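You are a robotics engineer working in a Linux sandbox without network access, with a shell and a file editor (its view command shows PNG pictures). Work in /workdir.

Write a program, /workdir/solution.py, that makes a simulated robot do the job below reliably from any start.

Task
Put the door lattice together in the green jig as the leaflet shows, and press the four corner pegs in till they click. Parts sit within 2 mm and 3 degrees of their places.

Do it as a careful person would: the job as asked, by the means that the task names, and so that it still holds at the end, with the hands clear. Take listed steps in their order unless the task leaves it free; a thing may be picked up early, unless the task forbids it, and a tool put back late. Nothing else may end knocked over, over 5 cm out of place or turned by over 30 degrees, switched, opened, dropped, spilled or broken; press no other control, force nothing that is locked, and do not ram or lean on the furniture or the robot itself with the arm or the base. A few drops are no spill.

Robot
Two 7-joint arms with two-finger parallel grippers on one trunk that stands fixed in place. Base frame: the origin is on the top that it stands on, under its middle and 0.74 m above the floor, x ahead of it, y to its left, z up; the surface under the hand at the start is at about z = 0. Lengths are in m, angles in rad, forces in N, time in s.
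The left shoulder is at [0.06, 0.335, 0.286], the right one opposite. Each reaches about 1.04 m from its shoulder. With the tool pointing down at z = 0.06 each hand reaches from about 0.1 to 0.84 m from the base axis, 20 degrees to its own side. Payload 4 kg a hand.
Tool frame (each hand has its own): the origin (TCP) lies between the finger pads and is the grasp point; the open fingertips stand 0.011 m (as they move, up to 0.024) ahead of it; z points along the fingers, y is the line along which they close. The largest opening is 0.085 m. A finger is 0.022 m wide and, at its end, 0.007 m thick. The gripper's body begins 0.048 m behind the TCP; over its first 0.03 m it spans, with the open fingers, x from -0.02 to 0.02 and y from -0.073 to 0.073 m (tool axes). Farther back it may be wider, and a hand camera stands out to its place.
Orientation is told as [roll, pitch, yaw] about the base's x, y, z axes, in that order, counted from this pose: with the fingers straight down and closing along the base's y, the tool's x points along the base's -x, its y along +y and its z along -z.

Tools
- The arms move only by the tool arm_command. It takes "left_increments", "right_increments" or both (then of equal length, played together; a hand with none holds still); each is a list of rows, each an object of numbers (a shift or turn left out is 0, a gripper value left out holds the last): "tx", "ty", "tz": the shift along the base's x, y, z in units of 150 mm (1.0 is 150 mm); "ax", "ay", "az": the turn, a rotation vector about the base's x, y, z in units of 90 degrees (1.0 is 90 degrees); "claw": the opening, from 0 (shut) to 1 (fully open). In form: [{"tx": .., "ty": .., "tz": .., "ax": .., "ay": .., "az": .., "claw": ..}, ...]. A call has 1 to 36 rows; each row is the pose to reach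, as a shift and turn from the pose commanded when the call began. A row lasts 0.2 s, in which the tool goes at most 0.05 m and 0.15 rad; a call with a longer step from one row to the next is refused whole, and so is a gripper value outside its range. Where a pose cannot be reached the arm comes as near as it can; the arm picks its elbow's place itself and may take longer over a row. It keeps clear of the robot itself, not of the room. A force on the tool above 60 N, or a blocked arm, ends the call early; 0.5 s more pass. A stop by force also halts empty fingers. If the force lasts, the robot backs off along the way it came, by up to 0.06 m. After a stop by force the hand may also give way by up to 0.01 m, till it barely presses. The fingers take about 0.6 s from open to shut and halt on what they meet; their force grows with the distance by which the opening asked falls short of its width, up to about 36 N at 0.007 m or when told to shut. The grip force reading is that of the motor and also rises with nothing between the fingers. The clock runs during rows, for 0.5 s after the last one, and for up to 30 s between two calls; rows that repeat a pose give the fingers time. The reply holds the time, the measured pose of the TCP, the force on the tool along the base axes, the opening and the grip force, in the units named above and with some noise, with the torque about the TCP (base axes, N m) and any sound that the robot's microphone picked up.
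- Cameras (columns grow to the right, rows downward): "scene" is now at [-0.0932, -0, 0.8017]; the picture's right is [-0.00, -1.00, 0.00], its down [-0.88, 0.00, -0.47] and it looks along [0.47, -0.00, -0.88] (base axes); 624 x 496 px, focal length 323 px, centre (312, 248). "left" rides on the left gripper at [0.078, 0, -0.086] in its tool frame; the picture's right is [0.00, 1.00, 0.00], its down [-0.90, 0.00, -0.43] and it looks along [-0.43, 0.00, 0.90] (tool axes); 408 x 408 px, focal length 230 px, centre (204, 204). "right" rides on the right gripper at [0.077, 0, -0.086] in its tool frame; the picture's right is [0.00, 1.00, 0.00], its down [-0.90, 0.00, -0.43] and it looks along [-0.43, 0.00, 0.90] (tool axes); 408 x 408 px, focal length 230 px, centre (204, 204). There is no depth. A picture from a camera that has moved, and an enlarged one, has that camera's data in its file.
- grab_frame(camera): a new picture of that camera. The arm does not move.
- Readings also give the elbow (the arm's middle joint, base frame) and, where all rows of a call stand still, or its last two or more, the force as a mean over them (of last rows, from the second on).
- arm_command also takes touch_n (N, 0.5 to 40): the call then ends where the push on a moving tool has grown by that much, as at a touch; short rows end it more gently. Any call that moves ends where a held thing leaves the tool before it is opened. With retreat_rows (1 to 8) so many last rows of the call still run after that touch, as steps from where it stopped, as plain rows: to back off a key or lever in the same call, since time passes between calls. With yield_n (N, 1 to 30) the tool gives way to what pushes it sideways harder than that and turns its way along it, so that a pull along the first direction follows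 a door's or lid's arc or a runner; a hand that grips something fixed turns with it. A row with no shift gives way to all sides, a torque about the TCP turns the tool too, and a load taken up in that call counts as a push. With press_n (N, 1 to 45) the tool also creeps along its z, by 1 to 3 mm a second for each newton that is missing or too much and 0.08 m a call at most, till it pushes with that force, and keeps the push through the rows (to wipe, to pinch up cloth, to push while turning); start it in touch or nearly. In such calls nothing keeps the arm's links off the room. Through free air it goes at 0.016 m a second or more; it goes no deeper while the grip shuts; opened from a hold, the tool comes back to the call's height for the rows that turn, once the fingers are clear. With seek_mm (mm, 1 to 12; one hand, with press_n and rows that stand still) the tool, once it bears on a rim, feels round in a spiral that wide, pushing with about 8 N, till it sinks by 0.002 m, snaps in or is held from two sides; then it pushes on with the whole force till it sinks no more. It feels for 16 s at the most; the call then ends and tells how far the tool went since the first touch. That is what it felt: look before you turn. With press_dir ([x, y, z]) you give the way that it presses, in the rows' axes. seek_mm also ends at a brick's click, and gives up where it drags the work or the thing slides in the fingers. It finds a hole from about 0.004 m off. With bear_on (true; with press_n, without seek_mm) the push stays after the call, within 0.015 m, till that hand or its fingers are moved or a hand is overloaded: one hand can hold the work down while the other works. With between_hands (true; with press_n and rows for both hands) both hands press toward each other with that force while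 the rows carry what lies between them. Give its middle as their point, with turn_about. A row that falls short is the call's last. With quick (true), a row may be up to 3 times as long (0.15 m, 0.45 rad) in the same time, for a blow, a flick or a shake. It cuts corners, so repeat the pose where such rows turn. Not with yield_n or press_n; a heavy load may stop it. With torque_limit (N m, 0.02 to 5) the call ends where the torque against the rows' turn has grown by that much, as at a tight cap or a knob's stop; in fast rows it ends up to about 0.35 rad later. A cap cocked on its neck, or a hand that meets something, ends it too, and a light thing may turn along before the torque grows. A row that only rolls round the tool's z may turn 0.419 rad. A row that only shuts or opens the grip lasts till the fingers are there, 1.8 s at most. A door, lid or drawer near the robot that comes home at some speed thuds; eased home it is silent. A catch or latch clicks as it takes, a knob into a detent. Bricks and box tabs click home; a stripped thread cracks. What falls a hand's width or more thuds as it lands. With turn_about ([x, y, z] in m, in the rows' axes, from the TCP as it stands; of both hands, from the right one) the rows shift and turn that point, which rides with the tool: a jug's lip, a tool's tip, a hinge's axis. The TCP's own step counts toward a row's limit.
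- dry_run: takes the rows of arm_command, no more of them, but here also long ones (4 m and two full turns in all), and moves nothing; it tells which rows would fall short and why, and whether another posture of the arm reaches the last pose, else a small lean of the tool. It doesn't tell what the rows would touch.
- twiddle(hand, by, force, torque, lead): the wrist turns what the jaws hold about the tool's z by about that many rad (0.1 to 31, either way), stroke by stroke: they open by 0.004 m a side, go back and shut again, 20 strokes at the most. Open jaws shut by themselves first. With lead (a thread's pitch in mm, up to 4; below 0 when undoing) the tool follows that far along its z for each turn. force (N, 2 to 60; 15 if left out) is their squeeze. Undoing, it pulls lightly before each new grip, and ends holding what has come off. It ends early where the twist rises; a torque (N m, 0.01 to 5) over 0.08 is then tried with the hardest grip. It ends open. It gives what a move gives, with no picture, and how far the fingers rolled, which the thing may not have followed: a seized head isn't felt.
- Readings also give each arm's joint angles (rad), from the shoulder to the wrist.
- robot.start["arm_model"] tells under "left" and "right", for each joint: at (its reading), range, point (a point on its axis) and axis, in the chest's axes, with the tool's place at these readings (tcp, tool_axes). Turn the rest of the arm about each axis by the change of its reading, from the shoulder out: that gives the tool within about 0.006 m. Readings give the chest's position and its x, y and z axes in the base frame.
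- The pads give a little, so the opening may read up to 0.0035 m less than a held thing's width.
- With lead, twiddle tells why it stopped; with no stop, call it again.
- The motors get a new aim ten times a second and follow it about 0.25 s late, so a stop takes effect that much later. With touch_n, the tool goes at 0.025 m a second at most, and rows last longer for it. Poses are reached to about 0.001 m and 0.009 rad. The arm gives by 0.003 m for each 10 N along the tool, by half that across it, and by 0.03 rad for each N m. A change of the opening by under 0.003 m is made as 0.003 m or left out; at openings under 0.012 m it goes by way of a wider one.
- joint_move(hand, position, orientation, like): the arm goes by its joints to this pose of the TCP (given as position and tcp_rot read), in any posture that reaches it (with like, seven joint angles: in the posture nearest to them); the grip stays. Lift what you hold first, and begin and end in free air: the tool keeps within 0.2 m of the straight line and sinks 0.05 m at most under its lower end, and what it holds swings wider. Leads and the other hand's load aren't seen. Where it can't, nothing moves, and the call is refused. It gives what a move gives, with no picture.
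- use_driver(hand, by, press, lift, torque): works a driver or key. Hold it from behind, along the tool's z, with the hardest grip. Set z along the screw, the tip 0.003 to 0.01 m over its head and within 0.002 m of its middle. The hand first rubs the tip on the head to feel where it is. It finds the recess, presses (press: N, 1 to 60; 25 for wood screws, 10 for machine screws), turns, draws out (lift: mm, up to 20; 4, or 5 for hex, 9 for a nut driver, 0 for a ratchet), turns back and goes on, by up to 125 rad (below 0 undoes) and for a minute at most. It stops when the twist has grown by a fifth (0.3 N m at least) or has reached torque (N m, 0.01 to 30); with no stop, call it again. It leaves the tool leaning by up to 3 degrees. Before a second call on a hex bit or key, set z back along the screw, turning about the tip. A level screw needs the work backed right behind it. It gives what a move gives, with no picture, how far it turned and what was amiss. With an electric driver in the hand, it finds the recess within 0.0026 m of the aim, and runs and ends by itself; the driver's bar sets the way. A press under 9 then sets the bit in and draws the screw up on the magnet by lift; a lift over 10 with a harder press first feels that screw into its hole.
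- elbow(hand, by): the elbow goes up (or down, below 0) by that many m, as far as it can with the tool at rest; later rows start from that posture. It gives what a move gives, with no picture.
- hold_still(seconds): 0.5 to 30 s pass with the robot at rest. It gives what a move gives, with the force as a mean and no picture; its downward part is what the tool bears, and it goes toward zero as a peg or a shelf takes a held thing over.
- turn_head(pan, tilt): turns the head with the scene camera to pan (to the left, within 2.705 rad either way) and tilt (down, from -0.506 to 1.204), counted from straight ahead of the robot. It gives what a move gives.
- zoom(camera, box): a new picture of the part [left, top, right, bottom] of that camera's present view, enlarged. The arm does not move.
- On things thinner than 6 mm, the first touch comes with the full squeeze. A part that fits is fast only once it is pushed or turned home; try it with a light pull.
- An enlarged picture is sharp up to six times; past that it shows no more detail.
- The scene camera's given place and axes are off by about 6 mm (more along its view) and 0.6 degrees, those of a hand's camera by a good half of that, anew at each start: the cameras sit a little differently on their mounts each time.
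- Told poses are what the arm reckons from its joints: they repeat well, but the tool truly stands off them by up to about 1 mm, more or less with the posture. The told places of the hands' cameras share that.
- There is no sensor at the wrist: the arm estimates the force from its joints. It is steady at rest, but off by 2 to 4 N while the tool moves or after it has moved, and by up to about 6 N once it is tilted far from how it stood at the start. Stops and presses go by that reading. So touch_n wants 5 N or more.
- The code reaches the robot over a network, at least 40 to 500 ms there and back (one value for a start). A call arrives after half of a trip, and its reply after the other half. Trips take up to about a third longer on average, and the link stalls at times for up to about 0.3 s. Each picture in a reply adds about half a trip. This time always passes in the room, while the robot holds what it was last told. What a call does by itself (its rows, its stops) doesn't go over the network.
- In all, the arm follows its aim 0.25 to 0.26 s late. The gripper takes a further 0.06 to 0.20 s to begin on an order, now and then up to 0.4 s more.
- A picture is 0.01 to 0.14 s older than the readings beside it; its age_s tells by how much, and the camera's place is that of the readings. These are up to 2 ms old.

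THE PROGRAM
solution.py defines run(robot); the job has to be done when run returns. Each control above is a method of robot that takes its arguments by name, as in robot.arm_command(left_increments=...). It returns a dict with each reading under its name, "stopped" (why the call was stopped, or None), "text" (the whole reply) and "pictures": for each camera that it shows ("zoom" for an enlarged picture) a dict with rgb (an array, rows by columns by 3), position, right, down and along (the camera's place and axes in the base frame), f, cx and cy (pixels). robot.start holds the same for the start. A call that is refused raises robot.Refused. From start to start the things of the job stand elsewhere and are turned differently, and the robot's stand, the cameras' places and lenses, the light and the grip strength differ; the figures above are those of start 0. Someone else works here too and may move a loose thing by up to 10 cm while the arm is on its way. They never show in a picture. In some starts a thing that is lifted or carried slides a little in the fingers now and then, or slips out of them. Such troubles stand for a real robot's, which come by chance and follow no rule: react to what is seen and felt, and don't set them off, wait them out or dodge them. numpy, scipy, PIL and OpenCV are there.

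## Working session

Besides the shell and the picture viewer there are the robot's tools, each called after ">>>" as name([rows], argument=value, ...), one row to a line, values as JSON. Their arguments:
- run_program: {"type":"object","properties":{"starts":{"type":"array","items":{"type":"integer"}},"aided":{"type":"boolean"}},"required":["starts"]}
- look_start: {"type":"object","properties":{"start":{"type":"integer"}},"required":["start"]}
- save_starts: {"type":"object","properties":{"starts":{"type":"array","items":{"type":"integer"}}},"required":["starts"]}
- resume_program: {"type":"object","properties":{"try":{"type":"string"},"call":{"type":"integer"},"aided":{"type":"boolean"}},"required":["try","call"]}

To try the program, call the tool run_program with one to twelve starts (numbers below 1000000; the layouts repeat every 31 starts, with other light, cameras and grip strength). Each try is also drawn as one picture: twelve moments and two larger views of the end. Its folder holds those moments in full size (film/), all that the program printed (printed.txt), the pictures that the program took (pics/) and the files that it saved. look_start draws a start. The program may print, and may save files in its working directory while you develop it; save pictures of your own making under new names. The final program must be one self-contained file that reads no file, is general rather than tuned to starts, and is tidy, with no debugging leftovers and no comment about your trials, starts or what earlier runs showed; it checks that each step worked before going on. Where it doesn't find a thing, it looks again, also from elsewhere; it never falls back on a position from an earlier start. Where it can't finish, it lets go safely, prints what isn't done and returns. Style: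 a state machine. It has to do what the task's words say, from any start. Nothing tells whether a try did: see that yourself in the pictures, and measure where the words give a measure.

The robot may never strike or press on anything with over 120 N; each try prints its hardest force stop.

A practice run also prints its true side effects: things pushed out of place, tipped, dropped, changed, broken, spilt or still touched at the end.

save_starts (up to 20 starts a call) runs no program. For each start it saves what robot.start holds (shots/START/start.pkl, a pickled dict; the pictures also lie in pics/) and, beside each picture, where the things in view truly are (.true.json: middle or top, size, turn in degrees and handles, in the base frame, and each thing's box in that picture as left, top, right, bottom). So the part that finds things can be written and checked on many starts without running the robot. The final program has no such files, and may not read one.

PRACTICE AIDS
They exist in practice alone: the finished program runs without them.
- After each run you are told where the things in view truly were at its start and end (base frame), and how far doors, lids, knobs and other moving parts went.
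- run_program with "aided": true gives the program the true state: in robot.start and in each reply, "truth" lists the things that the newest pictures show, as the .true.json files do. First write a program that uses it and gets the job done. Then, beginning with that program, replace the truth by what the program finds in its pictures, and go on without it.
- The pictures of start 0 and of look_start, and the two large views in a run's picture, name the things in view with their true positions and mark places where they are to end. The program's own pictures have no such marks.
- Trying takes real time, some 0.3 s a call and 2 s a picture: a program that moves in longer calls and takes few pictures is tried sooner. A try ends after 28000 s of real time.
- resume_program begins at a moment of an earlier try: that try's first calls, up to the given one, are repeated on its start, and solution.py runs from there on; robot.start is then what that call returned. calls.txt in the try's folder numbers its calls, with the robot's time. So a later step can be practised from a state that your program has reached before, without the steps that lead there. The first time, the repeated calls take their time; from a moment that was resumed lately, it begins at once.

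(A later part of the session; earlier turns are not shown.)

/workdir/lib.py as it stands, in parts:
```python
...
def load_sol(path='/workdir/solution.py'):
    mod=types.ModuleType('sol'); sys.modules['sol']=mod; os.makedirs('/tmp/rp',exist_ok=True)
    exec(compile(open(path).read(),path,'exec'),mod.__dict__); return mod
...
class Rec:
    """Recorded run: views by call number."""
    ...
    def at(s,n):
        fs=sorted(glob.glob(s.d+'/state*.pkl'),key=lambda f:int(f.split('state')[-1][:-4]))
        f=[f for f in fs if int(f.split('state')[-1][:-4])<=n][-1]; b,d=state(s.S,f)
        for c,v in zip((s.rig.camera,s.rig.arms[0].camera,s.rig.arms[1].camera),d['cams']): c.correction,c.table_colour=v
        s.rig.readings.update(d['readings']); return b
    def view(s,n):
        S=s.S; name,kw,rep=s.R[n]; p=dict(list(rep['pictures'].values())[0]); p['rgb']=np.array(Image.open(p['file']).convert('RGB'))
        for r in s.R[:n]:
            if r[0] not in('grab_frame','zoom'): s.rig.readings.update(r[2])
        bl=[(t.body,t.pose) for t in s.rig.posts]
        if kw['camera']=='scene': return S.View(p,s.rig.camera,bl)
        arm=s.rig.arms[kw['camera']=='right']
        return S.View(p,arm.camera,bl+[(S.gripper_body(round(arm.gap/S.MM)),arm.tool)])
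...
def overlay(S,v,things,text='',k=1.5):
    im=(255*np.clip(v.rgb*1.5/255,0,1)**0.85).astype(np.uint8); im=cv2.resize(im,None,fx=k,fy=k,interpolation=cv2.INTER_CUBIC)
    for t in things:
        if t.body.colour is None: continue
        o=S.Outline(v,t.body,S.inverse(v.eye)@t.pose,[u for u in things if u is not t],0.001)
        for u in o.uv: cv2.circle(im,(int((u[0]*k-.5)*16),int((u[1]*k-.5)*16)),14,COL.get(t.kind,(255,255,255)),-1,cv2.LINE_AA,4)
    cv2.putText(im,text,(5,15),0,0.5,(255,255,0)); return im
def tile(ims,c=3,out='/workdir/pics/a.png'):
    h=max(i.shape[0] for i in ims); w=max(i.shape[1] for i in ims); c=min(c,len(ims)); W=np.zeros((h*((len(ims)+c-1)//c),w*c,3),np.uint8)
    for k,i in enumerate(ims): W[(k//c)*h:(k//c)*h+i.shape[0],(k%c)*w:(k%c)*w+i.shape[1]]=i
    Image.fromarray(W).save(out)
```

```bash
cd /workdir && cat src/d_detect.py; cat lib.py ed.py; ls runs
```

```text
# ---------------------------------------------------------------- finding things

AREA_LOW, AREA_HIGH, CELL = np.array([-0.06, -0.70]), np.array([0.66, 0.70]), 1.5 * MM
FAMILIES = {"red": ("rail", "stile", "dark"), "pale": ("pale",)}


def in_area(points):
    return ((points[..., :2] > AREA_LOW) & (points[..., :2] < AREA_HIGH)).all(axis=-1)


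def jig_things(at):
    return [Thing("plate", at), Thing("cradles", at)]


def learn_table_colour(views):
    """Take a camera's colour balance from the commonest colour on the table."""
    colours = []
    for view in views:
        uv = view.grid(6)
        spots = view.on_level(uv, 0).reshape(-1, 3)
        keep = (spots[:, 0] > 0.1) & (spots[:, 0] < 0.55) & (np.abs(spots[:, 1]) < 0.6) & ~view.hidden(spots)
        colours.append(view.sample(cv2.blur(view.rgb, (3, 3)), uv).reshape(-1, 3)[keep])
    colours, guess = np.vstack(colours), Camera().table_colour
    for width in (0.12, 0.08, 0.05, 0.05):
        red, yellow, _ = tones(colours, guess)
        near = (np.abs(red) < 0.7 * width) & (np.abs(yellow) < width)
        if near.sum() > 50:
            guess = np.median(colours[near], axis=0)
    views[0].camera.table_colour = guess


class Mosaic:
    """The table from above, put together from views: for each cell the view that sees it best."""

    def __init__(self, views, level, known):
        self.views = views
        edge = np.vstack([v.on_level(v.size * np.array([[0, 0], [0, 1], [1, 0], [1, 1.0]]), level) for v in views])
        low, high = np.maximum(edge.min(axis=0)[:2], AREA_LOW), np.minimum(edge.max(axis=0)[:2], AREA_HIGH)
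        x, y = np.meshgrid(*(np.arange(a, max(b, a + 2 * CELL), CELL) for a, b in zip(low, high)), indexing="ij")
        self.low, self.points = low, np.dstack([x, y, np.full_like(x, level)])
        self.source, sharpest = np.full(x.shape, -1), np.zeros(x.shape)
        for index, view in enumerate(views):
            seen = view.shows(view.project(self.points), 1)
            coarse = self.points[::2, ::2]
            free = seen[::2, ::2].copy()
            free[free] = ~view.hidden(coarse[free], known)
            seen &= np.repeat(np.repeat(free, 2, axis=0), 2, axis=1)[:x.shape[0], :x.shape[1]]
            sharpness = seen * view.f / np.linalg.norm(self.points - view.eye[:3, 3], axis=2) ** 2
            self.source[sharpness > sharpest] = index
            sharpest = np.maximum(sharpness, sharpest)

    def paint(self, image_of):
        out = np.zeros(self.source.shape, np.float32)
        for index, view in enumerate(self.views):
            mine = self.source == index
            out[mine] = view.sample(image_of(view), view.project(self.points))[mine]
        return out

    def votes(self, colour):
        """1 where a material is seen, -1 where another is, 0 where nothing can be seen."""
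        return (2 * self.paint(lambda view: view.evidence(colour)) - 1) * (self.source >= 0)

    def read(self, image, spots):
        return ndimage.map_coordinates(image, np.moveaxis((spots[..., :2] - self.low) / CELL, -1, 0), order=1)

    def covered(self, thing, margin=2):
        """The cells in which a thing is seen."""
        out, into = np.zeros(self.source.shape, bool), inverse(thing.pose)
        near = np.linalg.norm(self.points - thing.middle, axis=2) < np.linalg.norm(thing.body.high) + 0.04
        for index, view in enumerate(self.views):
            mine = near & (self.source == index)
            out[mine] = np.isfinite(thing.body.strike(carry(into, view.eye[:3, 3]), carry(into, self.points[mine])))
        return ndimage.binary_dilation(out, iterations=margin)

    def views_of(self, spots):
        cells = np.clip(np.round((spots[:, :2] - self.low) / CELL).astype(int), 0, np.array(self.source.shape) - 1)
        return [self.views[i] for i in np.unique(self.source[cells[:, 0], cells[:, 1]]) if i >= 0]


def blobs(mask, least_area):
    labels, count = ndimage.label(mask)
    sizes = np.bincount(labels.ravel(), minlength=count + 1)
    return [labels == k for k in np.argsort(-sizes) if k and sizes[k] * CELL ** 2 >= least_area]


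def oblong(points):
    """Middle, yaw of the long side, and the two side lengths of the least rectangle round the points."""
    middle, sides, angle = cv2.minAreaRect((points[:, :2] / MM).astype(np.float32))
    return np.array(middle) * MM, angle * DEG + (math.pi / 2) * (sides[1] > sides[0]), max(sides) * MM, min(sides) * MM


def find_jig(views):
    """The jig's pose, with its x toward the robot's left, or None."""
    mosaic = Mosaic(views, PLATE_TOP * MM, [])
    for blob in blobs(ndimage.binary_opening(mosaic.votes("green") > 0, iterations=3), 0.02):
        middle, yaw, length, width = oblong(mosaic.points[blob])
        if abs(length - 0.316) < 0.03 and abs(width - 0.244) < 0.03:
            return flat(*middle, 0, math.pi / 2 + wrap(yaw - math.pi / 2, math.pi))
    return None


def find_leaflet(views, jig):
    """The leaflet, placed by its lower edge, or None."""
    mosaic = Mosaic(views, 0.0, jig_things(jig))
    white = (mosaic.paint(lambda v: v.tones[..., 2]) > 0.3) & (mosaic.paint(lambda v: v.tones[..., 1]) < -0.03)
    for blob in blobs(ndimage.binary_closing(white, iterations=2) & (mosaic.points[..., 0] > jig[0, 3]), 0.008):
        columns = np.flatnonzero(blob.any(axis=0))
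        front = mosaic.points[blob.argmax(axis=0)[columns], columns]
        inner = front[len(front) // 4:-len(front) // 4]
        slope, offset = np.polyfit(inner[:, 1], inner[:, 0], 1)
        edge = front[np.abs(front[:, 0] - slope * front[:, 1] - offset) < 0.008]
        if len(edge) and np.ptp(edge[:, 1]) > 0.3:
            y = (edge[:, 1].min() + edge[:, 1].max()) / 2
            return Thing("leaflet", flat(slope * y + offset, y, 0, -math.atan(slope)))
    return None


def resting(kind, x, y, yaw, turn=(0, 0, 0), floor=0.0):
    """A thing that is turned like this and lies on a level floor."""
    T = flat(x, y, 0, yaw) @ pose(turn=turn)
    return Thing(kind, shifted(T, UP * (floor - carry(T, SHAPES[kind].corners)[:, 2].min())))


def on_the_level(shift, turn):
    """The spread and the reach for a fit in which a thing can only slide and spin."""
    return [shift, shift, 0, 0, 0, turn], 1.5 * shift


def follow(thing, views, others):
    """Fit a thing that is thought to lie about where it was last seen."""
    return refine(thing, views, others, *on_the_level(4 * MM, (15 if thing.kind == "peg" else 2) * DEG))


def unexplained(candidates, views, others):
    """For each candidate, the share of the colours' variance round them that its faces do not account for."""
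    left, total = np.zeros(len(candidates)), 1e-9
    for view in views:
        mask = np.zeros(view.size[::-1], np.uint8)
        for thing in candidates:
            cv2.fillConvexPoly(mask, cv2.convexHull(np.clip(view.project(thing.corners), -5000, 5000).astype(np.int32)), 1)
        rows, columns = np.nonzero(cv2.dilate(mask, np.ones((5, 5), np.uint8)))
        pick = slice(None, None, 1 + len(rows) // 6000)
        rows, columns = rows[pick], columns[pick]
        spots = view.on_level(np.stack([columns, rows], axis=1) + 0.5, candidates[0].middle[2])
        free = ~view.hidden(spots, others)
        if free.sum() < 20:
            continue
        spots, eye = spots[free], view.eye[:3, 3]
        colours = view.tones[rows[free], columns[free]] * [3, 2, 1]
        total += colours.var(axis=0).sum() * len(colours)
        for index, thing in enumerate(candidates):
            into = inverse(thing.pose)
            hit = thing.body.strike(carry(into, eye), carry(into, spots))
            level = (eye + np.minimum(hit, 9)[:, None] * (spots - eye)) @ thing.upward
            face = np.isfinite(hit) * (1 + (level > (thing.corners @ thing.upward).max() - 0.8 * MM))
            left[index] += sum(colours[face == k].var(axis=0).sum() * (face == k).sum() for k in np.unique(face))
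    return left / total


def likeliest(guesses, views, others, spread, reach):
    """The guess that accounts best for the views once it is fitted, or None if none does."""
    fits = [refine(thing, views, others, spread, reach)[0] for thing in guesses]
    fits = [thing for thing in fits if thing.quality > (0.6 if thing.kind == "peg" else 0.55)]
    if not fits:
        return None
    marks = unexplained(fits, views, others) - 0.4 * np.array([thing.quality for thing in fits])
    log('   likeliest', *['%s %.2f' % (desc(t), m) for m, t in sorted(zip(marks, fits), key=lambda p: p[0])[:4]]) if spread[2] else 0  #DEV
    return fits[int(np.argmin(marks))]


def bar_guesses(colour, centre, along, votes_at, rolls=4):
    """Bars on a line, rolled in so many ways, whose lengths suit the votes for their colour along it."""
    steps = np.arange(-0.36, 0.36, 2 * MM)
    line, across = centre + steps[:, None] * along, unit(np.cross(UP, along))
    profile = np.mean([votes_at(line + k * MM * across) for k in (-3, 0, 3)], axis=0)
    guesses = []
    for kind in FAMILIES[colour]:
        half = SHAPES[kind].high[0]
        score = np.convolve(profile, np.ones(int(half / MM)), "same") * 2 * MM - 9 * (np.abs(steps) > half)
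        T = pose(line[int(np.median(np.flatnonzero(score > score.max() - 3 * MM)))])
        T[:3, :3] = np.stack([along, across, np.cross(along, across)], axis=1)
        guesses += [(score.max(), Thing(kind, T @ pose(turn=(k * 2 * math.pi / rolls, 0, 0)))) for k in range(rolls)]
    top = max(score for score, _ in guesses)
    return [thing for score, thing in guesses if score > max(0.05, top - 0.04)]


def peg_guesses(head, floor):
    """Pegs with their heads about at a spot, lying any way round or standing on their heads."""
    return [resting("peg", *(head[:2] - 5 * MM * flat(0, 0, 0, yaw)[:2, 0]), yaw, (0, math.pi / 2, 0), floor)
            for yaw in np.arange(8) * 45 * DEG] + [resting("peg", *head[:2], 0, (math.pi, 0, 0), floor)]


def laid_flat(thing, floor=0.0):
    """The thing as it would lie on a level floor, with the same side up."""
    T = moved(thing.pose, [0, 0, 0, *unit(np.cross(thing.upward, UP)) * math.acos(min(1.0, thing.upward[2]))])
    return Thing(thing.kind, shifted(T, UP * (floor - carry(T, thing.body.corners)[:, 2].min())), thing.quality)


def best_line(points):
    """A point on the narrow strip that holds most of the points, and the strip's yaw."""
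    best = (-1, None, None)
    for yaw in np.arange(0, 180, 1.5) * DEG:
        across = points[:, :2] @ [-math.sin(yaw), math.cos(yaw)]
        counts = ndimage.gaussian_filter1d(np.bincount(((across - across.min()) / MM).astype(int)).astype(float), 5,
                                           mode="constant")
        if counts.max() > best[0]:
            best = (counts.max(), np.abs(across - across.min() - (counts.argmax() + 0.5) * MM) < 0.009, yaw)
    return points[best[1]].mean(axis=0), best[2]


def find_bars(mosaic, colour, others):
    """The bars of one family of colours that lie flat on the table."""
    votes, found = mosaic.votes(colour), []
    untried = ndimage.binary_opening(ndimage.binary_closing(votes > 0, iterations=2), iterations=2)
    for _ in range(16):
        patches = blobs(untried, 600 * MM ** 2)
        if not patches:
            break
        centre, yaw = best_line(mosaic.points[patches[0]])
        along, across = flat(0, 0, 0, yaw)[:3, :2].T
        guesses = map(laid_flat, bar_guesses(colour, centre, along, lambda line: mosaic.read(votes, line)))
        strip = patches[0] & (np.abs((mosaic.points - centre) @ across) < 0.012)
        bar = likeliest(guesses, mosaic.views_of(mosaic.points[strip]), others + found, *on_the_level(7 * MM, 2.5 * DEG))
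        if bar:
            found.append(bar)
            strip = mosaic.covered(bar)
            votes[strip] = 0
        untried &= ~strip
    return found


def find_block(mosaic, others):
    brown = (mosaic.votes("brown") > 0) & (mosaic.paint(lambda v: v.tones[..., 2]) < 0.2)
    for blob in blobs(ndimage.binary_opening(brown, iterations=8), 0.003):
        middle, yaw, _, _ = oblong(mosaic.points[blob])
        block, _ = refine(resting("block", *middle, yaw), mosaic.views_of(mosaic.points[blob]), others, *on_the_level(0.01, 4 * DEG))
        if block.quality > 0.5:
            return [block]
    return []


def find_pegs(mosaic, others):
    """The pegs on the table."""
    mask, found = mosaic.votes("pale") > 0, []
    for thing in others:
        if thing.body.colour in ("pale", "brown"):
            mask &= ~mosaic.covered(thing, 1)
    for blob in blobs(ndimage.binary_opening(ndimage.binary_closing(mask)), 70 * MM ** 2)[:14]:
        depth = ndimage.distance_transform_edt(blob)
        if depth.max() * CELL < 3.5 * MM or blob.sum() * CELL ** 2 > 900 * MM ** 2:
            continue
        head, views = mosaic.points[depth > 0.8 * depth.max()].mean(axis=0), mosaic.views_of(mosaic.points[blob])
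        if peg := likeliest(peg_guesses(head, 0.0), views, others + found, *on_the_level(4 * MM, 25 * DEG)):
            found.append(peg)
    return found


def find_loose(views, known):
    """Everything loose that the views show on the table."""
    mosaic = Mosaic(views, HEIGHT / 2 * MM, known)
    found = find_block(mosaic, known)
    for colour in ("red", "pale"):
        found += find_bars(Mosaic(views, HEIGHT / 2 * MM, known + found), colour, known + found)
    return [thing for thing in found + find_pegs(mosaic, known + found) if in_area(thing.middle)]


def novelty(view, colour, known):
    """A picture of where a colour is seen that no known thing accounts for."""
    rows, columns = np.nonzero(view.evidence(colour) > 0.5)
    alike = [thing for thing in known if thing.body.colour in (colour, "brown", None) or thing.kind in FAMILIES[colour]]
    coloured, explained = np.zeros((2, *view.size[::-1]), bool)
    coloured[rows, columns] = True
    explained[rows, columns] = view.hidden(view.on_level(np.stack([columns, rows], axis=1) + 0.5, -5 * MM), alike)
    return ndimage.binary_opening(coloured & ~ndimage.binary_dilation(explained, iterations=2)).astype(np.float32)


def look_up(view, image, points):
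    """The picture's values at points in space; 0 outside of it."""
    uv = view.project(points)
    columns, rows = np.clip(uv, 0, view.size - 1).astype(int).T
    return image[rows, columns] * view.shows(uv)


def consent(views, colour, points, known):
    """From -1 to 1: how far the views that can see each point agree that it has a colour."""
    seen = np.array([view.shows(view.project(points)) & ~view.hidden(points, known) for view in views])
    votes = np.array([2 * look_up(view, view.evidence(colour), points) - 1 for view in views])
    return (votes * seen).sum(axis=0) / np.maximum(seen.sum(axis=0), 2)


def fullest_rod(points):
    """The points that lie in the one straight rod, about as thick as a bar, that holds the most of them."""
    pairs = points[np.random.default_rng(0).integers(len(points), size=(200, 2))]
    rods = [np.linalg.norm(np.cross(points - a, unit(b - a)), axis=1) < 0.014
            for a, b in pairs if np.linalg.norm(b - a) > 0.06 and abs(unit(b - a)[2]) < 0.4]
    return max(rods, key=np.sum, default=np.zeros(len(points), bool))


def buried(thing, others):
    """Whether much of a thing would lie inside other things, where it cannot be."""
    points = np.vstack([thing.spine(-3 * MM) + side * 3 * MM * thing.upward for side in (-1, 1)])
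    return np.mean([clearance(point[None], others) < -1.5 * MM for point in points]) > 0.3


def find_astray(views, spot, known):
    """The parts round a spot that are not known, however and on whatever they lie, from views from several sides."""
    step, found = 3 * MM, []
    axes = [np.arange(at - 0.25, at + 0.25, step) for at in spot[:2]] + [np.arange(step, 0.07, step)]
    grid = np.stack(np.meshgrid(*axes, indexing="ij"), axis=-1)
    grid_points = grid.reshape(-1, 3)

    def filled(colour):
        mask = sum(look_up(view, novelty(view, colour, known + found), grid_points) for view in views) >= 2
        mask &= in_area(grid_points)
        mask[mask] = consent(views, colour, grid_points[mask], known + found) > 0.45
        return mask.reshape(grid.shape[:3])

    def accept(thing):
        good = thing is not None and thing.quality > 0.62 and not buried(thing, known + found)
        if good:
            found.append(thing if thing.aloft else laid_flat(thing))
        return good

    for colour in FAMILIES:
        points = grid[filled(colour)]
        for _ in range(3):
            rod = fullest_rod(points) if len(points) else []
            log('   rod', colour, len(points), np.sum(rod))  #DEV
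            if np.sum(rod) < 100:
                break
            centre = points[rod].mean(axis=0)
            along = np.linalg.svd(points[rod] - centre, full_matrices=False)[2][0]
            guesses = bar_guesses(colour, centre, along, lambda line: consent(views, colour, line, known + found), 12)
            if accept(likeliest(guesses, views, known + found, [6 * MM, 4 * MM, 6 * MM, 0.2, 0.05, 0.03], 9 * MM)):
                points = grid[filled(colour)]
            points = points[np.linalg.norm(np.cross(points - centre, along), axis=1) > 0.018]
    labels, _ = ndimage.label(filled("pale"))
    sizes = np.bincount(labels.ravel())
    for label in [k for k in np.argsort(-sizes) if k and 15 < sizes[k] < 600][:6]:
        head = grid[labels == label].mean(axis=0)
        log('   lump', sizes[label], head * 1000)  #DEV
        guesses = peg_guesses(head, max(0.0, head[2] - PEG_RADIUS * MM))
        accept(likeliest(guesses, views, known + found, [4 * MM, 4 * MM, 5 * MM, 0.1, 0.1, 0.4], 7 * MM))
    return found


def calibrate(views, jig, others=(), hold_jig=False):
    """Correct the mounting of the views' camera from the jig. Returns the jig's pose and the fit."""
    camera = views[0].camera
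    before = camera.correction
    spread = [5 * MM] * 3 + [0.01] * 3 + ([FIXED] * 4 if hold_jig else [0.02, 0.02, 0.5 * MM, 0.05])

    def jig_at(values):
        return moved(jig, [*values[6:9], 0, 0, values[9]])

    def placer(view):
        return lambda values: inverse(view.told @ before @ pose(values[:3], values[3:6])) @ jig_at(values)

    plate, posts = jig_things(jig)
    sights = [Sight(view, plate.body, placer(view), [posts, *others]) for view in views]
    sights += [Sight(view, posts.body, placer(view), list(others)) for view in views]
    result = fit(sights, spread, np.array([20, 12, 6, 3, 1.5, 1]) * MM)
    camera.correction = before @ pose(result.values[:3], result.values[3:6])
    return jig_at(result.values), result
import sys,os,types,glob,pickle,numpy as np
from PIL import Image
def load_sol(path='/workdir/solution.py'):
    mod=types.ModuleType('sol'); sys.modules['sol']=mod; os.makedirs('/tmp/rp',exist_ok=True)
    exec(compile(open(path).read(),path,'exec'),mod.__dict__); return mod
def fake_rig(S,d='/workdir/runs/010_start1'):
    from rp import replies
    st=replies(d)[0][2]
    for p in st['pictures'].values(): p['rgb']=np.zeros((408,408,3),np.uint8)
    class R: start=st
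    return S.Rig(R())
def state(S,f):
    d=pickle.load(open(f,'rb')); b=S.Bench(d['jig'],[S.Thing(*t) for t in d['walls']])
    allp=[p for s in b.steps for p in s]; b.filled=[allp[i] for i in d['filled']]; b.loose=[S.Thing(*t) for t in d['loose']]
    return b,d
import json,cv2
class Rec:
    """Recorded run: views by call number."""
    def __init__(s,S,d):
        from rp import replies
        s.S,s.d=S,d; s.R=R=replies(d); F=[f for f in sorted(glob.glob(d+'/pics/*.png')) if not os.path.basename(f).startswith('000_')]
        meta=[json.load(open(f[:-4]+'.json')) for f in F]; k=0
        for i,(n,kw,rep) in enumerate(R[1:],1):
            for cam,p in (rep.get('pictures') or {}).items():
                while k<len(F) and not(np.allclose(meta[k]['position'],p['position'],atol=1e-6) and abs(meta[k]['cx']-p['cx'])<1e-3 and abs(meta[k]['cy']-p['cy'])<1e-3): k+=1
                p['file']=F[k]; k+=1
        s.rig=fake_rig(S,d)
    def at(s,n):
        fs=sorted(glob.glob(s.d+'/state*.pkl'),key=lambda f:int(f.split('state')[-1][:-4]))
        f=[f for f in fs if int(f.split('state')[-1][:-4])<=n][-1]; b,d=state(s.S,f)
        for c,v in zip((s.rig.camera,s.rig.arms[0].camera,s.rig.arms[1].camera),d['cams']): c.correction,c.table_colour=v
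        s.rig.readings.update(d['readings']); return b
    def view(s,n):
        S=s.S; name,kw,rep=s.R[n]; p=dict(list(rep['pictures'].values())[0]); p['rgb']=np.array(Image.open(p['file']).convert('RGB'))
        for r in s.R[:n]:
            if r[0] not in('grab_frame','zoom'): s.rig.readings.update(r[2])
        bl=[(t.body,t.pose) for t in s.rig.posts]
        if kw['camera']=='scene': return S.View(p,s.rig.camera,bl)
        arm=s.rig.arms[kw['camera']=='right']
        return S.View(p,arm.camera,bl+[(S.gripper_body(round(arm.gap/S.MM)),arm.tool)])
    def combs(s):
        """(spot, picture calls) of each comb"""
        out=[];cur=None
        for l in open(s.d+'/log.txt'):
            if l.startswith('STATE'): cur=[] if l.split()[1]=='comb' else None
            elif cur is not None and l.split()[0]=='pic': cur.append(int(l.split()[1]))
            elif cur and l.split()[0]=='astray': out.append((np.array(l[l.index('[')+1:l.index(']')].split(),float)/1000,cur,l[l.index(']')+1:].strip()))
        return out
COL=dict(rail=(255,0,0),stile=(255,160,0),dark=(255,0,255),pale=(0,255,255),peg=(0,255,0),block=(80,80,255))
def overlay(S,v,things,text='',k=1.5):
    im=(255*np.clip(v.rgb*1.5/255,0,1)**0.85).astype(np.uint8); im=cv2.resize(im,None,fx=k,fy=k,interpolation=cv2.INTER_CUBIC)
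    for t in things:
        if t.body.colour is None: continue
        o=S.Outline(v,t.body,S.inverse(v.eye)@t.pose,[u for u in things if u is not t],0.001)
        for u in o.uv: cv2.circle(im,(int((u[0]*k-.5)*16),int((u[1]*k-.5)*16)),14,COL.get(t.kind,(255,255,255)),-1,cv2.LINE_AA,4)
    cv2.putText(im,text,(5,15),0,0.5,(255,255,0)); return im
def tile(ims,c=3,out='/workdir/pics/a.png'):
    h=max(i.shape[0] for i in ims); w=max(i.shape[1] for i in ims); c=min(c,len(ims)); W=np.zeros((h*((len(ims)+c-1)//c),w*c,3),np.uint8)
    for k,i in enumerate(ims): W[(k//c)*h:(k//c)*h+i.shape[0],(k%c)*w:(k%c)*w+i.shape[1]]=i
    Image.fromarray(W).save(out)
def sub(f,a,b,n=1):
    f='/workdir/src/'+f; s=open(f).read(); assert s.count(a)>=1,(f,a)
    if n==1: assert s.count(a)==1,(f,a,s.count(a))
    open(f,'w').write(s.replace(a,b))
def between(f,a,b,new):
    f='/workdir/src/'+f; s=open(f).read(); i=s.index(a); j=s.index(b,i) if b else len(s); open(f,'w').write(s[:i]+new+s[j:])
001_start0
003_start0
004_start0
005_start0
006_start1
007_start1
007_start2
007_start3
007_start4
007_start5
007_start6
007_start7
007_start8
008_start1
009_start1
009_start2
009_start5
009_start7
010_start1
010_start2
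010_start5
010_start7
011_start3
011_start4
011_start5
011_start6
012_start0
012_start1
012_start10
012_start11
012_start12
012_start13
012_start14
012_start2
012_start4
012_start6
012_start8
012_start9
013_start12
013_start15
013_start3
013_start5
013_start7
013_start9
014_start7
015_start12
015_start34
015_start40
015_start43
015_start44
015_start5
015_start7
015_start9
```

```bash
cd /workdir && cat src/c_vision.py
```

```text
# ---------------------------------------------------------------- pictures

def ramp(value, zero, one):
    return np.clip((value - zero) / (one - zero), 0, 1)


def tones(rgb, table_colour):
    """Redness, yellowness and brightness of colours, as logarithms counted from the table's colour."""
    r, g, b = np.moveaxis(np.log(np.maximum(rgb, 0) + 4) - np.log(table_colour + 4), -1, 0)
    yellow = (r + g) / 2 - b
    return r - g - 0.38 * yellow, yellow, (r + g + b) / 3


def likeness(colour, red, yellow):
    """From 0 to 1: how well a hue suits a material."""
    if colour == "green":
        return ramp(red, -0.07, -0.14)
    if colour == "pale":
        return ramp(yellow, 0.02, 0.08) * ramp(red, 0.09, 0.04) * ramp(red, -0.12, -0.06)
    if colour == "brown":
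        return ramp(yellow, 0.06, 0.14) * ramp(red, 0.13, 0.09)
    return ramp(red, 0.05, 0.11) * ramp(yellow, -0.17, -0.1)


@dataclass
class Camera:
    """What has been learnt about one camera."""
    correction: np.ndarray = field(default_factory=lambda: np.eye(4))
    table_colour: np.ndarray = field(default_factory=lambda: np.array([80.0, 74.0, 62.0]))


class View:
    """One picture. blockers are the robot's own (body, pose) pairs that may hide things in it."""

    def __init__(self, picture, camera, blockers=()):
        self.camera, self.blockers = camera, list(blockers)
        self.f, self.centre = picture["f"], np.array([picture["cx"], picture["cy"]])
        self.rgb = cv2.GaussianBlur(picture["rgb"].astype(np.float32), (0, 0), 0.7)
        self.size = np.array(self.rgb.shape[1::-1])
        self.told = pose(picture["position"])
        u, _, v = np.linalg.svd(np.stack([picture["right"], picture["down"], picture["along"]], axis=1))
        self.told[:3, :3] = u @ v

    @property
    def eye(self):
        return self.told @ self.camera.correction

    def pixels(self, in_camera):
        return self.centre + self.f * in_camera[..., :2] / np.maximum(in_camera[..., 2:], 1e-3)

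    def project(self, points):
        return self.pixels(carry(inverse(self.eye), points))

    def shows(self, uv, margin=3):
        return ((uv > margin) & (uv < self.size - margin)).all(axis=-1)

    def on_level(self, uv, z):
        """Where the rays through these pixels meet a height."""
        eye = self.eye
        rays = np.concatenate([(uv - self.centre) / self.f, np.ones_like(uv[..., :1])], axis=-1) @ eye[:3, :3].T
        return eye[:3, 3] + rays * (z - eye[2, 3]) / np.minimum(rays[..., 2:], -1e-3)

    def sample(self, image, uv):
        uv = (uv - 0.5).astype(np.float32)
        return cv2.remap(image, uv[..., 0], uv[..., 1], cv2.INTER_LINEAR, borderMode=cv2.BORDER_REPLICATE)

    def hidden(self, points, things=()):
        """Which points lie behind the robot or behind one of the things."""
        out, eye = np.zeros(len(points), bool), self.eye[:3, 3]
        limit = 1 - 1.5 * MM / np.linalg.norm(points - eye, axis=1)
        for body, at in self.blockers + [(thing.body, thing.pose) for thing in things]:
            into = inverse(at)
            out |= body.strike(carry(into, eye), carry(into, points)) < limit
        return out

    def grid(self, step):
        return np.stack(np.meshgrid(*(np.arange(step / 2, n, step) for n in self.size)), axis=-1)

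    @cached_property
    def tones(self):
        """Redness, yellowness, and brightness against the table round about."""
        red, yellow, light = tones(cv2.GaussianBlur(self.rgb, (0, 0), 0.8), self.camera.table_colour)
        table = ((np.abs(red) < 0.04) & (np.abs(yellow) < 0.05)).astype(np.float32)
        small = tuple(int(n) for n in self.size // 8)
        weight, total = (cv2.GaussianBlur(cv2.resize(a.astype(np.float32), small, interpolation=cv2.INTER_AREA), (0, 0), 6)
                         for a in (table, table * light))
        around = cv2.resize(total / (weight + 0.01), tuple(int(n) for n in self.size))
        return np.dstack([red, yellow, light - around]).astype(np.float32)

    def evidence(self, colour):
        """A picture of how much each pixel looks like a material."""
        red, yellow, light = np.moveaxis(self.tones, -1, 0)
        out = likeness(colour, red, yellow)
        if colour == "pale":
            out = out * ramp(yellow / 0.12 + light / 0.35, 0.6, 1.2)
        return out.astype(np.float32)


# ---------------------------------------------------------------- fitting shapes to outlines

FIXED = 1e-6
CONTRAST = np.array([[1 / 3, 1 / 3, 1 / 3], [2, -2, 0], [1, 1, -2]], np.float32)


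class Outline:
    """Points on a body's visible outline in a view, and how like its edge the picture is across each of them."""

    def __init__(self, view, body, in_camera, others, reach):
        self.view = view
        eye = inverse(in_camera)[:3, 3]
        a, b, outward, rim = body.contour(eye)
        length, distance = np.linalg.norm(b - a, axis=1), np.linalg.norm((a + b) / 2 - eye, axis=1)
        pitch = np.where(length > 0.1, 9.0, 4.0) * distance / view.f
        counts = np.minimum(np.round(length / pitch + 0.15), 80).astype(int)
        edge = np.repeat(np.arange(len(a)), counts)
        share = (np.arange(len(edge)) - np.repeat(np.cumsum(counts) - counts, counts) + 0.5) / counts[edge]
        points = a[edge] + share[:, None] * (b - a)[edge]
        normals = unit(np.cross(a - eye, b - eye))
        normals = (normals * np.sign((normals * outward).sum(axis=1))[:, None])[edge]
        keep = view.shows(view.pixels(carry(in_camera, points)), 4)
        points, normals, rim = points[keep], normals[keep], rim[edge][keep]

        pixel = np.linalg.norm(points - eye, axis=1)[:, None] / view.f
        close, clear = body.strike(eye, points + 2e-5 * normals), body.strike(eye, points + 2 * pixel * normals)
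        keep = np.where(rim, close > 0.995, np.isinf(close) & np.isinf(clear))
        keep &= ~view.hidden(carry(view.eye @ in_camera, points), others)
        self.points, self.rim = points[keep], rim[keep]
        self.uv = view.pixels(carry(in_camera, self.points))
        self.normals = unit((normals[keep] @ in_camera[:3, :3].T)[:, :2])
        self.pixel = pixel[keep, 0]
        if len(self.points):
            self.scan(body.colour, max(2.0, reach / np.median(self.pixel)))

    def scan(self, colour, reach):
        steps = int(2 * min(reach, 60))
        offsets = np.arange(-steps - 5, steps + 6) / 2
        along = self.normals[:, ::-1] * [1, -1]
        line = self.uv[:, None] + offsets[None, :, None] * self.normals[:, None]
        rgb = sum(self.view.sample(self.view.rgb, line + k * along[:, None]) for k in (-1.5, 0, 1.5)) / 3
        slope = np.linalg.norm((rgb[:, 7:-3] - rgb[:, 3:-7]) @ CONTRAST.T, axis=2)
        red, yellow, light = tones(rgb, self.view.camera.table_colour)
        like = likeness(colour, red, yellow)
        inside, outside = like[:, :-10], like[:, 10:]
        gate = np.where(self.rim[:, None], ramp(light[:, :-10] - light[:, 10:], 0.05, 0.25), 1 - 0.7 * outside)
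        self.offsets, self.slope = offsets[5:-5], slope
        self.response = inside * gate * slope / (slope + 0.12 * rgb[:, 5:-5].mean(axis=2) + 2)

    def misfit(self, in_camera):
        """How many pixels each point has moved outward, with the body at another pose."""
        return ((self.view.pixels(carry(in_camera, self.points)) - self.uv) * self.normals).sum(axis=1)

    def edges(self, expected, spread):
        """For each point the offset of the best edge near the expected offset, and its strength."""
        low, mid, high = self.slope[:, :-2], self.slope[:, 1:-1], self.slope[:, 2:]
        peaks = np.where((mid >= low) & (mid > high), self.response[:, 1:-1], 0)
        nearness = np.exp(-0.5 * ((self.offsets[1:-1] - expected[:, None]) / spread[:, None]) ** 2)
        at = np.arange(len(peaks)), (peaks * nearness).argmax(axis=1)
        fine = 0.25 * (low[at] - high[at]) / np.minimum(low[at] - 2 * mid[at] + high[at], -1e-6)
        return self.offsets[1:-1][at[1]] + np.clip(fine, -0.5, 0.5), peaks[at]


@dataclass
class Sight:
    """A body in a view; place gives its pose in the camera's frame from the unknowns of a fit."""
    view: View
    body: Body
    place: object
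    others: list = field(default_factory=list)


@dataclass
class Fit:
    """A fit's unknowns, their uncertainty, the share of outline points that lie on edges, and their number."""
    values: np.ndarray
    doubt: np.ndarray
    support: float
    count: int


def fit(sights, spread, reaches, search=None):
    """Find the unknowns (0 give or take spread) that lay the bodies' outlines on the pictures' edges.

    Each round looks as far for edges as its reach. With search, the unknowns are first tried over that range.
    """
    spread = np.array(spread, float)
    values, nudges = np.zeros(len(spread)), np.diag(spread * 0.01)
    for turn, reach in enumerate(reaches):
        outlines, slopes = [], []
        for sight in sights:
            outline = Outline(sight.view, sight.body, sight.place(values), sight.others, reach)
            if len(outline.points):
                outlines.append(outline)
                slopes.append(np.stack([outline.misfit(sight.place(values + n)) for n in nudges], axis=1) / 0.01)
        if sum(len(o.points) for o in outlines) < 8:
            return Fit(values, spread, 0.0, 0)
        step, window = np.zeros(len(spread)), reach
        if turn == 0 and search is not None:
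            step, window = best_trial(outlines, slopes, np.array(search) / spread, reach / 6), reach / 6
        found = [o.edges(J @ step, np.maximum(window / o.pixel, 1.0)) for o, J in zip(outlines, slopes)]
        offsets, strength = (np.concatenate(a) for a in zip(*found))
        J, pixel = np.vstack(slopes), np.concatenate([o.pixel for o in outlines])
        trust = ramp(strength, 0.1, 0.5)
        for scale in np.geomspace(1, 0.2, 8):
            error = J @ step - offsets
            weight = trust / (1 + (error / np.maximum(scale * window / pixel, 0.6)) ** 2) ** 2
            normal = J.T @ (J * weight[:, None]) + np.eye(len(spread))
            step = np.linalg.solve(normal, J.T @ (weight * offsets) - values / spread)
        values = values + step * spread
    on_edge = (np.abs(J @ step - offsets) < np.maximum(0.7 * MM / pixel, 1.2)) & (strength > 0.12)
    return Fit(values, np.sqrt(np.diag(np.linalg.inv(normal))) * spread, on_edge.mean(), len(on_edge))


def best_trial(outlines, slopes, limits, blur):
    """The best of many evenly scattered values of the unknowns."""
    roots = np.sqrt([2, 3, 5, 7, 11, 13, 17, 19, 23, 29])[:len(limits)]
    trials = (2 * ((np.arange(2500)[:, None] * roots + 0.5) % 1) - 1) * limits
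    score = 0
    for outline, J in zip(outlines, slopes):
        width = 2 * int(blur / np.median(outline.pixel)) + 1
        response = ndimage.gaussian_filter1d(ndimage.maximum_filter1d(outline.response, width, axis=1), width / 2, axis=1)
        response = np.pad(response, ((0, 0), (1, 1)))
        rows = np.arange(0, len(J), 1 + len(J) // 300)
        columns = np.clip(np.round(2 * (trials @ J[rows].T - outline.offsets[0])) + 1, 0, response.shape[1] - 1)
        score = score + response[rows, columns.astype(int)].mean(axis=1) * len(J)
    return trials[np.argmax(score)]


def moved(T, values):
    """A pose shifted by the first three values and turned by the last three, in the base's axes."""
    out = pose(turn=values[3:]) @ T
    out[:3, 3] = T[:3, 3] + values[:3]
    return out


def refine(thing, views, others, spread, reach):
    """The thing at the pose that suits the views best, and the fit.

    spread tells how far it may be shifted and turned, along and about level axes whose x is its heading.
    """
    axes, spread = flat(0, 0, 0, heading(thing.pose))[:3, :3], np.maximum(spread, FIXED)

    def at(values):
        return moved(thing.pose, (values.reshape(2, 3) @ axes.T).ravel())

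    def placer(view):
        into = inverse(view.eye)
        return lambda values: into @ at(values)

    sights = [Sight(view, thing.body, placer(view), others) for view in views]
    result = fit(sights, spread, (reach, 2 * MM, MM), spread * [1, 1, 1, 0, 1, 1])
    return Thing(thing.kind, at(result.values), result.support), result
```

```bash
cd /workdir && grep -n "STATE choose" runs/015_start44/log.txt | tail -5; tail -n 120 runs/015_start44/log.txt | cut -c1-220 | head -75; ls runs/015_start9 runs/015_start9/film
```

```text
458:STATE choose t 470 tries 2
469:STATE choose t 475 tries 3
480:STATE choose t 481 tries 4
509:STATE choose t 512 tries 0
516:STATE choose t 517 tries 1
   seen darkD(238,457,9 q1.00)
STATE choose t 481 tries 4
   saved 299
   errand left darkD(238,457,9 q1.00) carry [ 0. 44. 21.] cost 1.09 open 24 [177.38 -15.     0.  ] [-45.59   0.    35.66]
STATE take t 481 tries 4
   travel left [291.06 454.15  61.65] [177.38 -15.     0.  ] 8 miss 0.7 None
   pic 301 zoom
   pre [-1.44  0.51 -0.   -0.    0.   -0.83] [0.12 0.1  0.   0.   0.   0.94] 0.98 106
   down -0.3502353151474749 0.7536390800199068 [-0.9, 1.3, 0.0]
   grip 12.1 42.9 [0.1, -0.8, 0.8]
STATE carry t 488 tries 4
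   travel left [305.9   -4.34 108.36] [ 90.04 -15.18  -0.4 ] 22 miss 0.9 None
   pic 306 grab_frame
   free [  0.37   0.49   0.25  -0.16   7.54 -10.21] [ 0.47  0.27  1.72  8.78 19.47  2.86] 0.97 62
   held [ 0.26  0.46 -0.01 -0.02  0.39 -9.97] [0.13 0.23 0.38 4.82 4.67 2.16] 0.97 62
   jig [ 0.24  2.51  0.29  0.18 -0.85 10.44] [0.22 0.11 0.3  1.78 1.8  1.48] 0.90 111
STATE seat t 493 tries 4
   pic 309 grab_frame
   free [  0.97   0.42   0.27  -1.26  10.78 -11.61] [ 0.51  0.28  1.81  8.74 20.67  2.85] 0.95 63
   held [  0.85   0.39  -0.02  -0.21   0.49 -11.53] [0.13 0.22 0.38 4.83 4.72 2.09] 0.95 62
   jig [ 0.05 -0.59 -0.03  0.04 -0.03  0.34] [0.22 0.14 0.13 0.48 0.49 1.54] 0.75 106
   seat -0.5921851397097224 [-0.12 -0.03 -0.59] [1.8, 3.0, 4.7] [-0.48, 0.27, 0.04]
STATE check t 505 tries 4
   travel left [205.27  49.13 209.26] [-179.87  -10.      0.  ] 17 miss 0.6 None
   pic 318 grab_frame
   travel left [426.05  46.13 149.26] [150.13 -10.     0.  ] 9 miss 0.7 None
   pic 320 grab_frame
   jig [-1.04  2.48 -0.45  0.27 -0.38  0.99] [0.19 0.31 0.37 1.98 1.95 1.6 ] 0.93 70
   jig [ 0.63 -2.24  0.38 -0.13  0.11 -0.24] [0.15 0.22 0.35 1.79 1.79 1.16] 0.78 148
   measure dark [ 0. 44. 21.] [-0.32 -0.12 -0.41 -0.32 -0.42  0.92] [0.34 0.1  0.27 2.93 3.69 1.17] 0.89 175
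STATE choose t 512 tries 0
   saved 320
   errand left pegS(644,-143,7 q1.00) carry [-118.  -88.   30.] cost 0.40 open 26 [-168.84   60.      0.  ] [-3.25  0.   25.44]
STATE approach t 512 tries 0
   travel left [ 588.04 -139.55  165.93] [-168.84   25.      0.  ] 14 miss 0.8 None
   pic 322 grab_frame
   seen pegS(644,-141,7 q0.96)
STATE choose t 517 tries 1
   saved 322
   errand left pegS(644,-141,7 q0.96) carry [-118.  -88.   30.] cost 0.42 open 26 [-164.42   60.      0.  ] [-3.25  0.   25.44]
STATE take t 517 tries 1
   travel left [ 624.7  -146.06   52.63] [-164.42   60.      0.  ] 9 miss 0.7 None
   pic 324 zoom
   pre [ -0.13  -1.24   0.    -0.    -0.   -69.13] [0.05 0.05 0.   0.   0.   4.58] 1.00 96
   down 0.06622305379367852 0.5577581509390205 [-0.3, 0.2, 3.8]
   grip 13.899999999999999 43.0 [-0.2, 1.7, 1.4]
STATE carry t 527 tries 1
   travel left [438.62 -53.16 103.7 ] [-90.25 -30.01  -0.04] 31 miss 0.9 None
   pic 330 zoom
   likeliest pegS(438,-72,86 q0.90) 0.10 pegU(438,-67,85 q1.00) 0.16 pegU(438,-67,85 q1.00) 0.16 pegU(438,-67,85 q1.00) 0.16
   turned (array([-0. , -0.9,  0. ]), np.float64(0.9))
STATE lay_down t 534 tries 1
TROUBLE there is no free spot on the table
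STATE recover t 534 tries 2
STATE lay_down t 534 tries 2
TROUBLE there is no free spot on the table
STATE recover t 534 tries 3
STATE lay_down t 534 tries 3
TROUBLE there is no free spot on the table
STATE recover t 534 tries 4
STATE lay_down t 534 tries 4
TROUBLE there is no free spot on the table
STATE recover t 534 tries 5
STATE lay_down t 534 tries 5
TROUBLE there is no free spot on the table
STATE recover t 534 tries 6
STATE lay_down t 534 tries 6
TROUBLE there is no free spot on the table
STATE recover t 534 tries 7
STATE lay_down t 534 tries 7
TROUBLE there is no free spot on the table
STATE recover t 534 tries 8
STATE lay_down t 534 tries 8
TROUBLE there is no free spot on the table
STATE recover t 534 tries 9
runs/015_start9:
calls.txt
film
film.png
log.txt
pics
printed.txt
replies.pkl
solution.py
state103.pkl
state107.pkl
state128.pkl
state132.pkl
state153.pkl
state157.pkl
state175.pkl
state177.pkl
state196.pkl
state199.pkl
state201.pkl
state219.pkl
state221.pkl
state240.pkl
state244.pkl
state256.pkl
state259.pkl
state28.pkl
state280.pkl
state283.pkl
state304.pkl
state306.pkl
state328.pkl
state33.pkl
state330.pkl
state341.pkl
state343.pkl
state365.pkl
state367.pkl
state399.pkl
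state403.pkl
state428.pkl
state433.pkl
state443.pkl
state447.pkl
state470.pkl
state476.pkl
state485.pkl
state489.pkl
state514.pkl
state523.pkl
state525.pkl
state528.pkl
state53.pkl
state532.pkl
state535.pkl
state538.pkl
state541.pkl
state545.pkl
state550.pkl
state554.pkl
state557.pkl
state56.pkl
state565.pkl
state577.pkl
state588.pkl
state597.pkl
state607.pkl
state618.pkl
state631.pkl
state640.pkl
state649.pkl
state660.pkl
state669.pkl
state74.pkl
state77.pkl
state81.pkl
state83.pkl

runs/015_start9/film:
00_0s.png
01_45s.png
02_113s.png
03_165s.png
04_266s.png
05_374s.png
06_587s.png
07_829s.png
08_1025s.png
09_1169s.png
10_1443s.png
11_1537s.png
```

```bash
cd /workdir && cat t16.py; cat > t27.py <<'E'
from lib import *
S=load_sol(); r=Rec(S,'/workdir/runs/015_start44'); b=r.at(330); v=r.view(330)
ims=[overlay(S,v,[], 'call 330',2)]
v0=r.view(324); ims.append(overlay(S,v0,[], 'call 324',2))
tile(ims)
E
python3 t27.py; grep -n "STATE take" runs/015_start9/log.txt | tail -3; sed -n '/saved 489/,/saved 528/p' runs/015_start9/log.txt | cut -c1-240
```

```text
from lib import *
import re
S=load_sol(); S.log=lambda *a:None; np.set_printoptions(precision=1,suppress=True,linewidth=200)
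MM=.001
peg=S.resting('peg',0,0,0,(0,np.pi/2,0)); H=[peg.held_by(g.tool) for g in S.peg_grasps(peg)]
def cases(d):
    L=open(d+'/log.txt').read().split('\n'); st=None; out=[]
    for i,l in enumerate(L):
        if l.startswith('STATE'): st=l.split()[1]
        if l.startswith('   errand'): e=l
        if l.startswith('   pic') and st in('carry','insert') and 'peg' in e:
            off=np.array(re.findall(r'\[([^\]]*)\]',e)[-1].split(),float)
            h=min(H,key=lambda h:np.abs(h.middle*1000-off).max())
            nxt=next((m for m in L[i:i+25] if m.startswith('   insert')),'')
            out.append((int(l.split()[1]),st,h,nxt[9:15]))
    return out
if __name__=='__main__':
  for d in sys.argv[1:]:
    r=Rec(S,d)
    for n,st,h,nxt in cases(d):
        b=r.at(n); v=r.view(n); arm=r.rig.arms[r.R[n][1]['camera']=='right']; arm.held=h
        p=arm.load[0]; head=S.pose((0,0,S.PEG_HEAD/2*MM))
        G=[S.Thing('peg',p.pose@head@S.pose(turn=(0,t,0))@S.inverse(head)) for t in (0,.25,-.25,.5,-.5)]
        best=S.likeliest(G,[v],b.built,[1.5*MM,MM,2*MM,.01,.1,0],5*MM)
        if best is None: print(d,n,st,'NONE'); continue
        D=S.inverse(p.pose)@best.pose
        tip=S.carry(D,(0,0,-.016))-(0,0,-.016)
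        print(d[-7:],n,st,'tilt %.2f'%S.turn_of(D)[1],'tip',tip*1000,'q%.2f'%best.quality,nxt)
696:STATE take t 998 tries 2
736:STATE take t 1075 tries 1
757:STATE take t 1122 tries 2
   saved 489
   errand right pegS(341,-112,7 q0.71) carry [-118.  -88.   30.] cost 0.73 open 26 [135.48 -22.5    0.  ] [-5.08  0.   24.46]
STATE take t 1122 tries 2
   travel right [ 351.19 -122.35   57.75] [135.48 -22.5    0.  ] 8 miss 0.5 None
   pic 491 zoom
   pre [  3.28   0.7    0.    -0.     0.   -10.94] [0.08 0.03 0.   0.   0.   4.44] 1.00 98
   down -0.5508075566434574 0.775842973754621 [-0.4, -1.1, 0.8]
   grip 14.1 25.6 [-0.3, -1.1, 0.8]
STATE carry t 1131 tries 2
   travel right [380.51   2.27  96.94] [109.82  67.31  -0.27] 23 miss 0.6 None
   pic 497 zoom
   likeliest pegU(388,-16,84 q0.87) 0.11 pegU(388,-16,84 q0.85) 0.11 pegS(389,-21,84 q0.71) 0.56 pegU(389,-21,86 q0.87) 0.60
   turned (array([ 0.01,  0.01, -0.  ]), np.float64(0.8727272727272727))
   free [ -1.31   0.06   0.1    1.89 -24.21  10.88] [ 1.39  0.1   2.12  9.79 26.72  8.45] 0.74 47
   held [ -0.64   0.01  -0.91   3.16 -17.7    8.5 ] [0.47 0.08 0.69 9.54 9.54 6.83] 0.85 55
   jig [-0.1  -0.34 -0.    0.04 -0.07 -1.13] [0.79 0.6  0.64 1.97 1.98 6.55] 0.98 48
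STATE insert t 1137 tries 2
   pic 499 zoom
   jig [ 0.14 -0.2   0.03 -0.03 -0.05 -0.48] [0.47 0.38 0.34 1.   1.   3.95] 1.00 37
   insert 6.366609757861734 [-0.1   1.06  1.63] [1.1, 1.7, 3.9]
STATE press_peg t 1149 tries 2
   travel right [387.55 -17.19 110.82] [111.15   0.     0.  ] 13 miss 0.8 None
   pic 509 zoom
   jig [ 0.14 -0.02 -0.11  0.11  0.14  1.94] [0.21 0.21 0.44 1.86 1.93 1.64] 0.96 129
   measure peg [-118.  -88.   30.] [-0.08  0.01 11.91  0.14  0.25 11.91] [ 0.27  0.1   0.61 10.4  17.03  0.  ] 0.97 60
   travel right [387.92 -17.05  85.71] [111.1   0.    0. ] 2 miss 0.7 None
   call 511 arm_command | stopped in row 10 (right hand): the force on the tool changed by as much as was asked; the commanded pose now lies on the row's line, as far along as the tool got | ["right joints allow a turn about the tool's z of
   press 14 3.294172818815916 [0.58 0.85 3.29] [-0.1, -2.0, -0.8] 2
   call 512 arm_command | stopped in row 8 (right hand): the force on the tool changed by as much as was asked; the commanded pose now lies on the row's line, as far along as the tool got | ["right joints allow a turn about the tool's z of:
   press 28 -0.8058271811840906 [ 0.58  0.65 -0.81] [1.2, -1.6, 1.2] 3
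   pic 514 zoom
   jig [-0.34  0.3   0.08 -0.1   0.06 -0.84] [0.22 0.21 0.43 1.86 1.93 1.65] 0.99 131
   measure peg [-118.  -88.   30.] [-0.29 -0.1   0.47  0.05 -0.25  0.47] [ 0.27  0.12  0.68 14.66 24.95  0.  ] 1.00 61
STATE choose t 1160 tries 0
   saved 514
STATE search t 1160 tries 0
STATE survey t 1160 tries 0
   travel right [ 100.  -655.   260.7] [180.   0.   0.] 31 miss 1.0 None
   pic 517 grab_frame
   pic 518 zoom
   pic 519 zoom
   pic 520 zoom
   pic 521 zoom
   pic 522 zoom
   pic 523 zoom
   loose blockU(440,-179,11 q0.96)
STATE choose t 1169 tries 0
   saved 523
STATE search t 1169 tries 0
   travel right [ 228.69 -511.27  201.52] [-150.   10.    0.] 8 miss 0.9 None
   pic 525 grab_frame
   seen
STATE choose t 1176 tries 0
   saved 525
STATE search t 1176 tries 0
   travel right [ 100.  -655.   260.7] [180.   0.   0.] 8 miss 1.0 None
   travel left [229.38 511.67 200.99] [150.  10.   0.] 8 miss 0.6 None
   pic 528 grab_frame
   seen
STATE choose t 1181 tries 0
   saved 528
```

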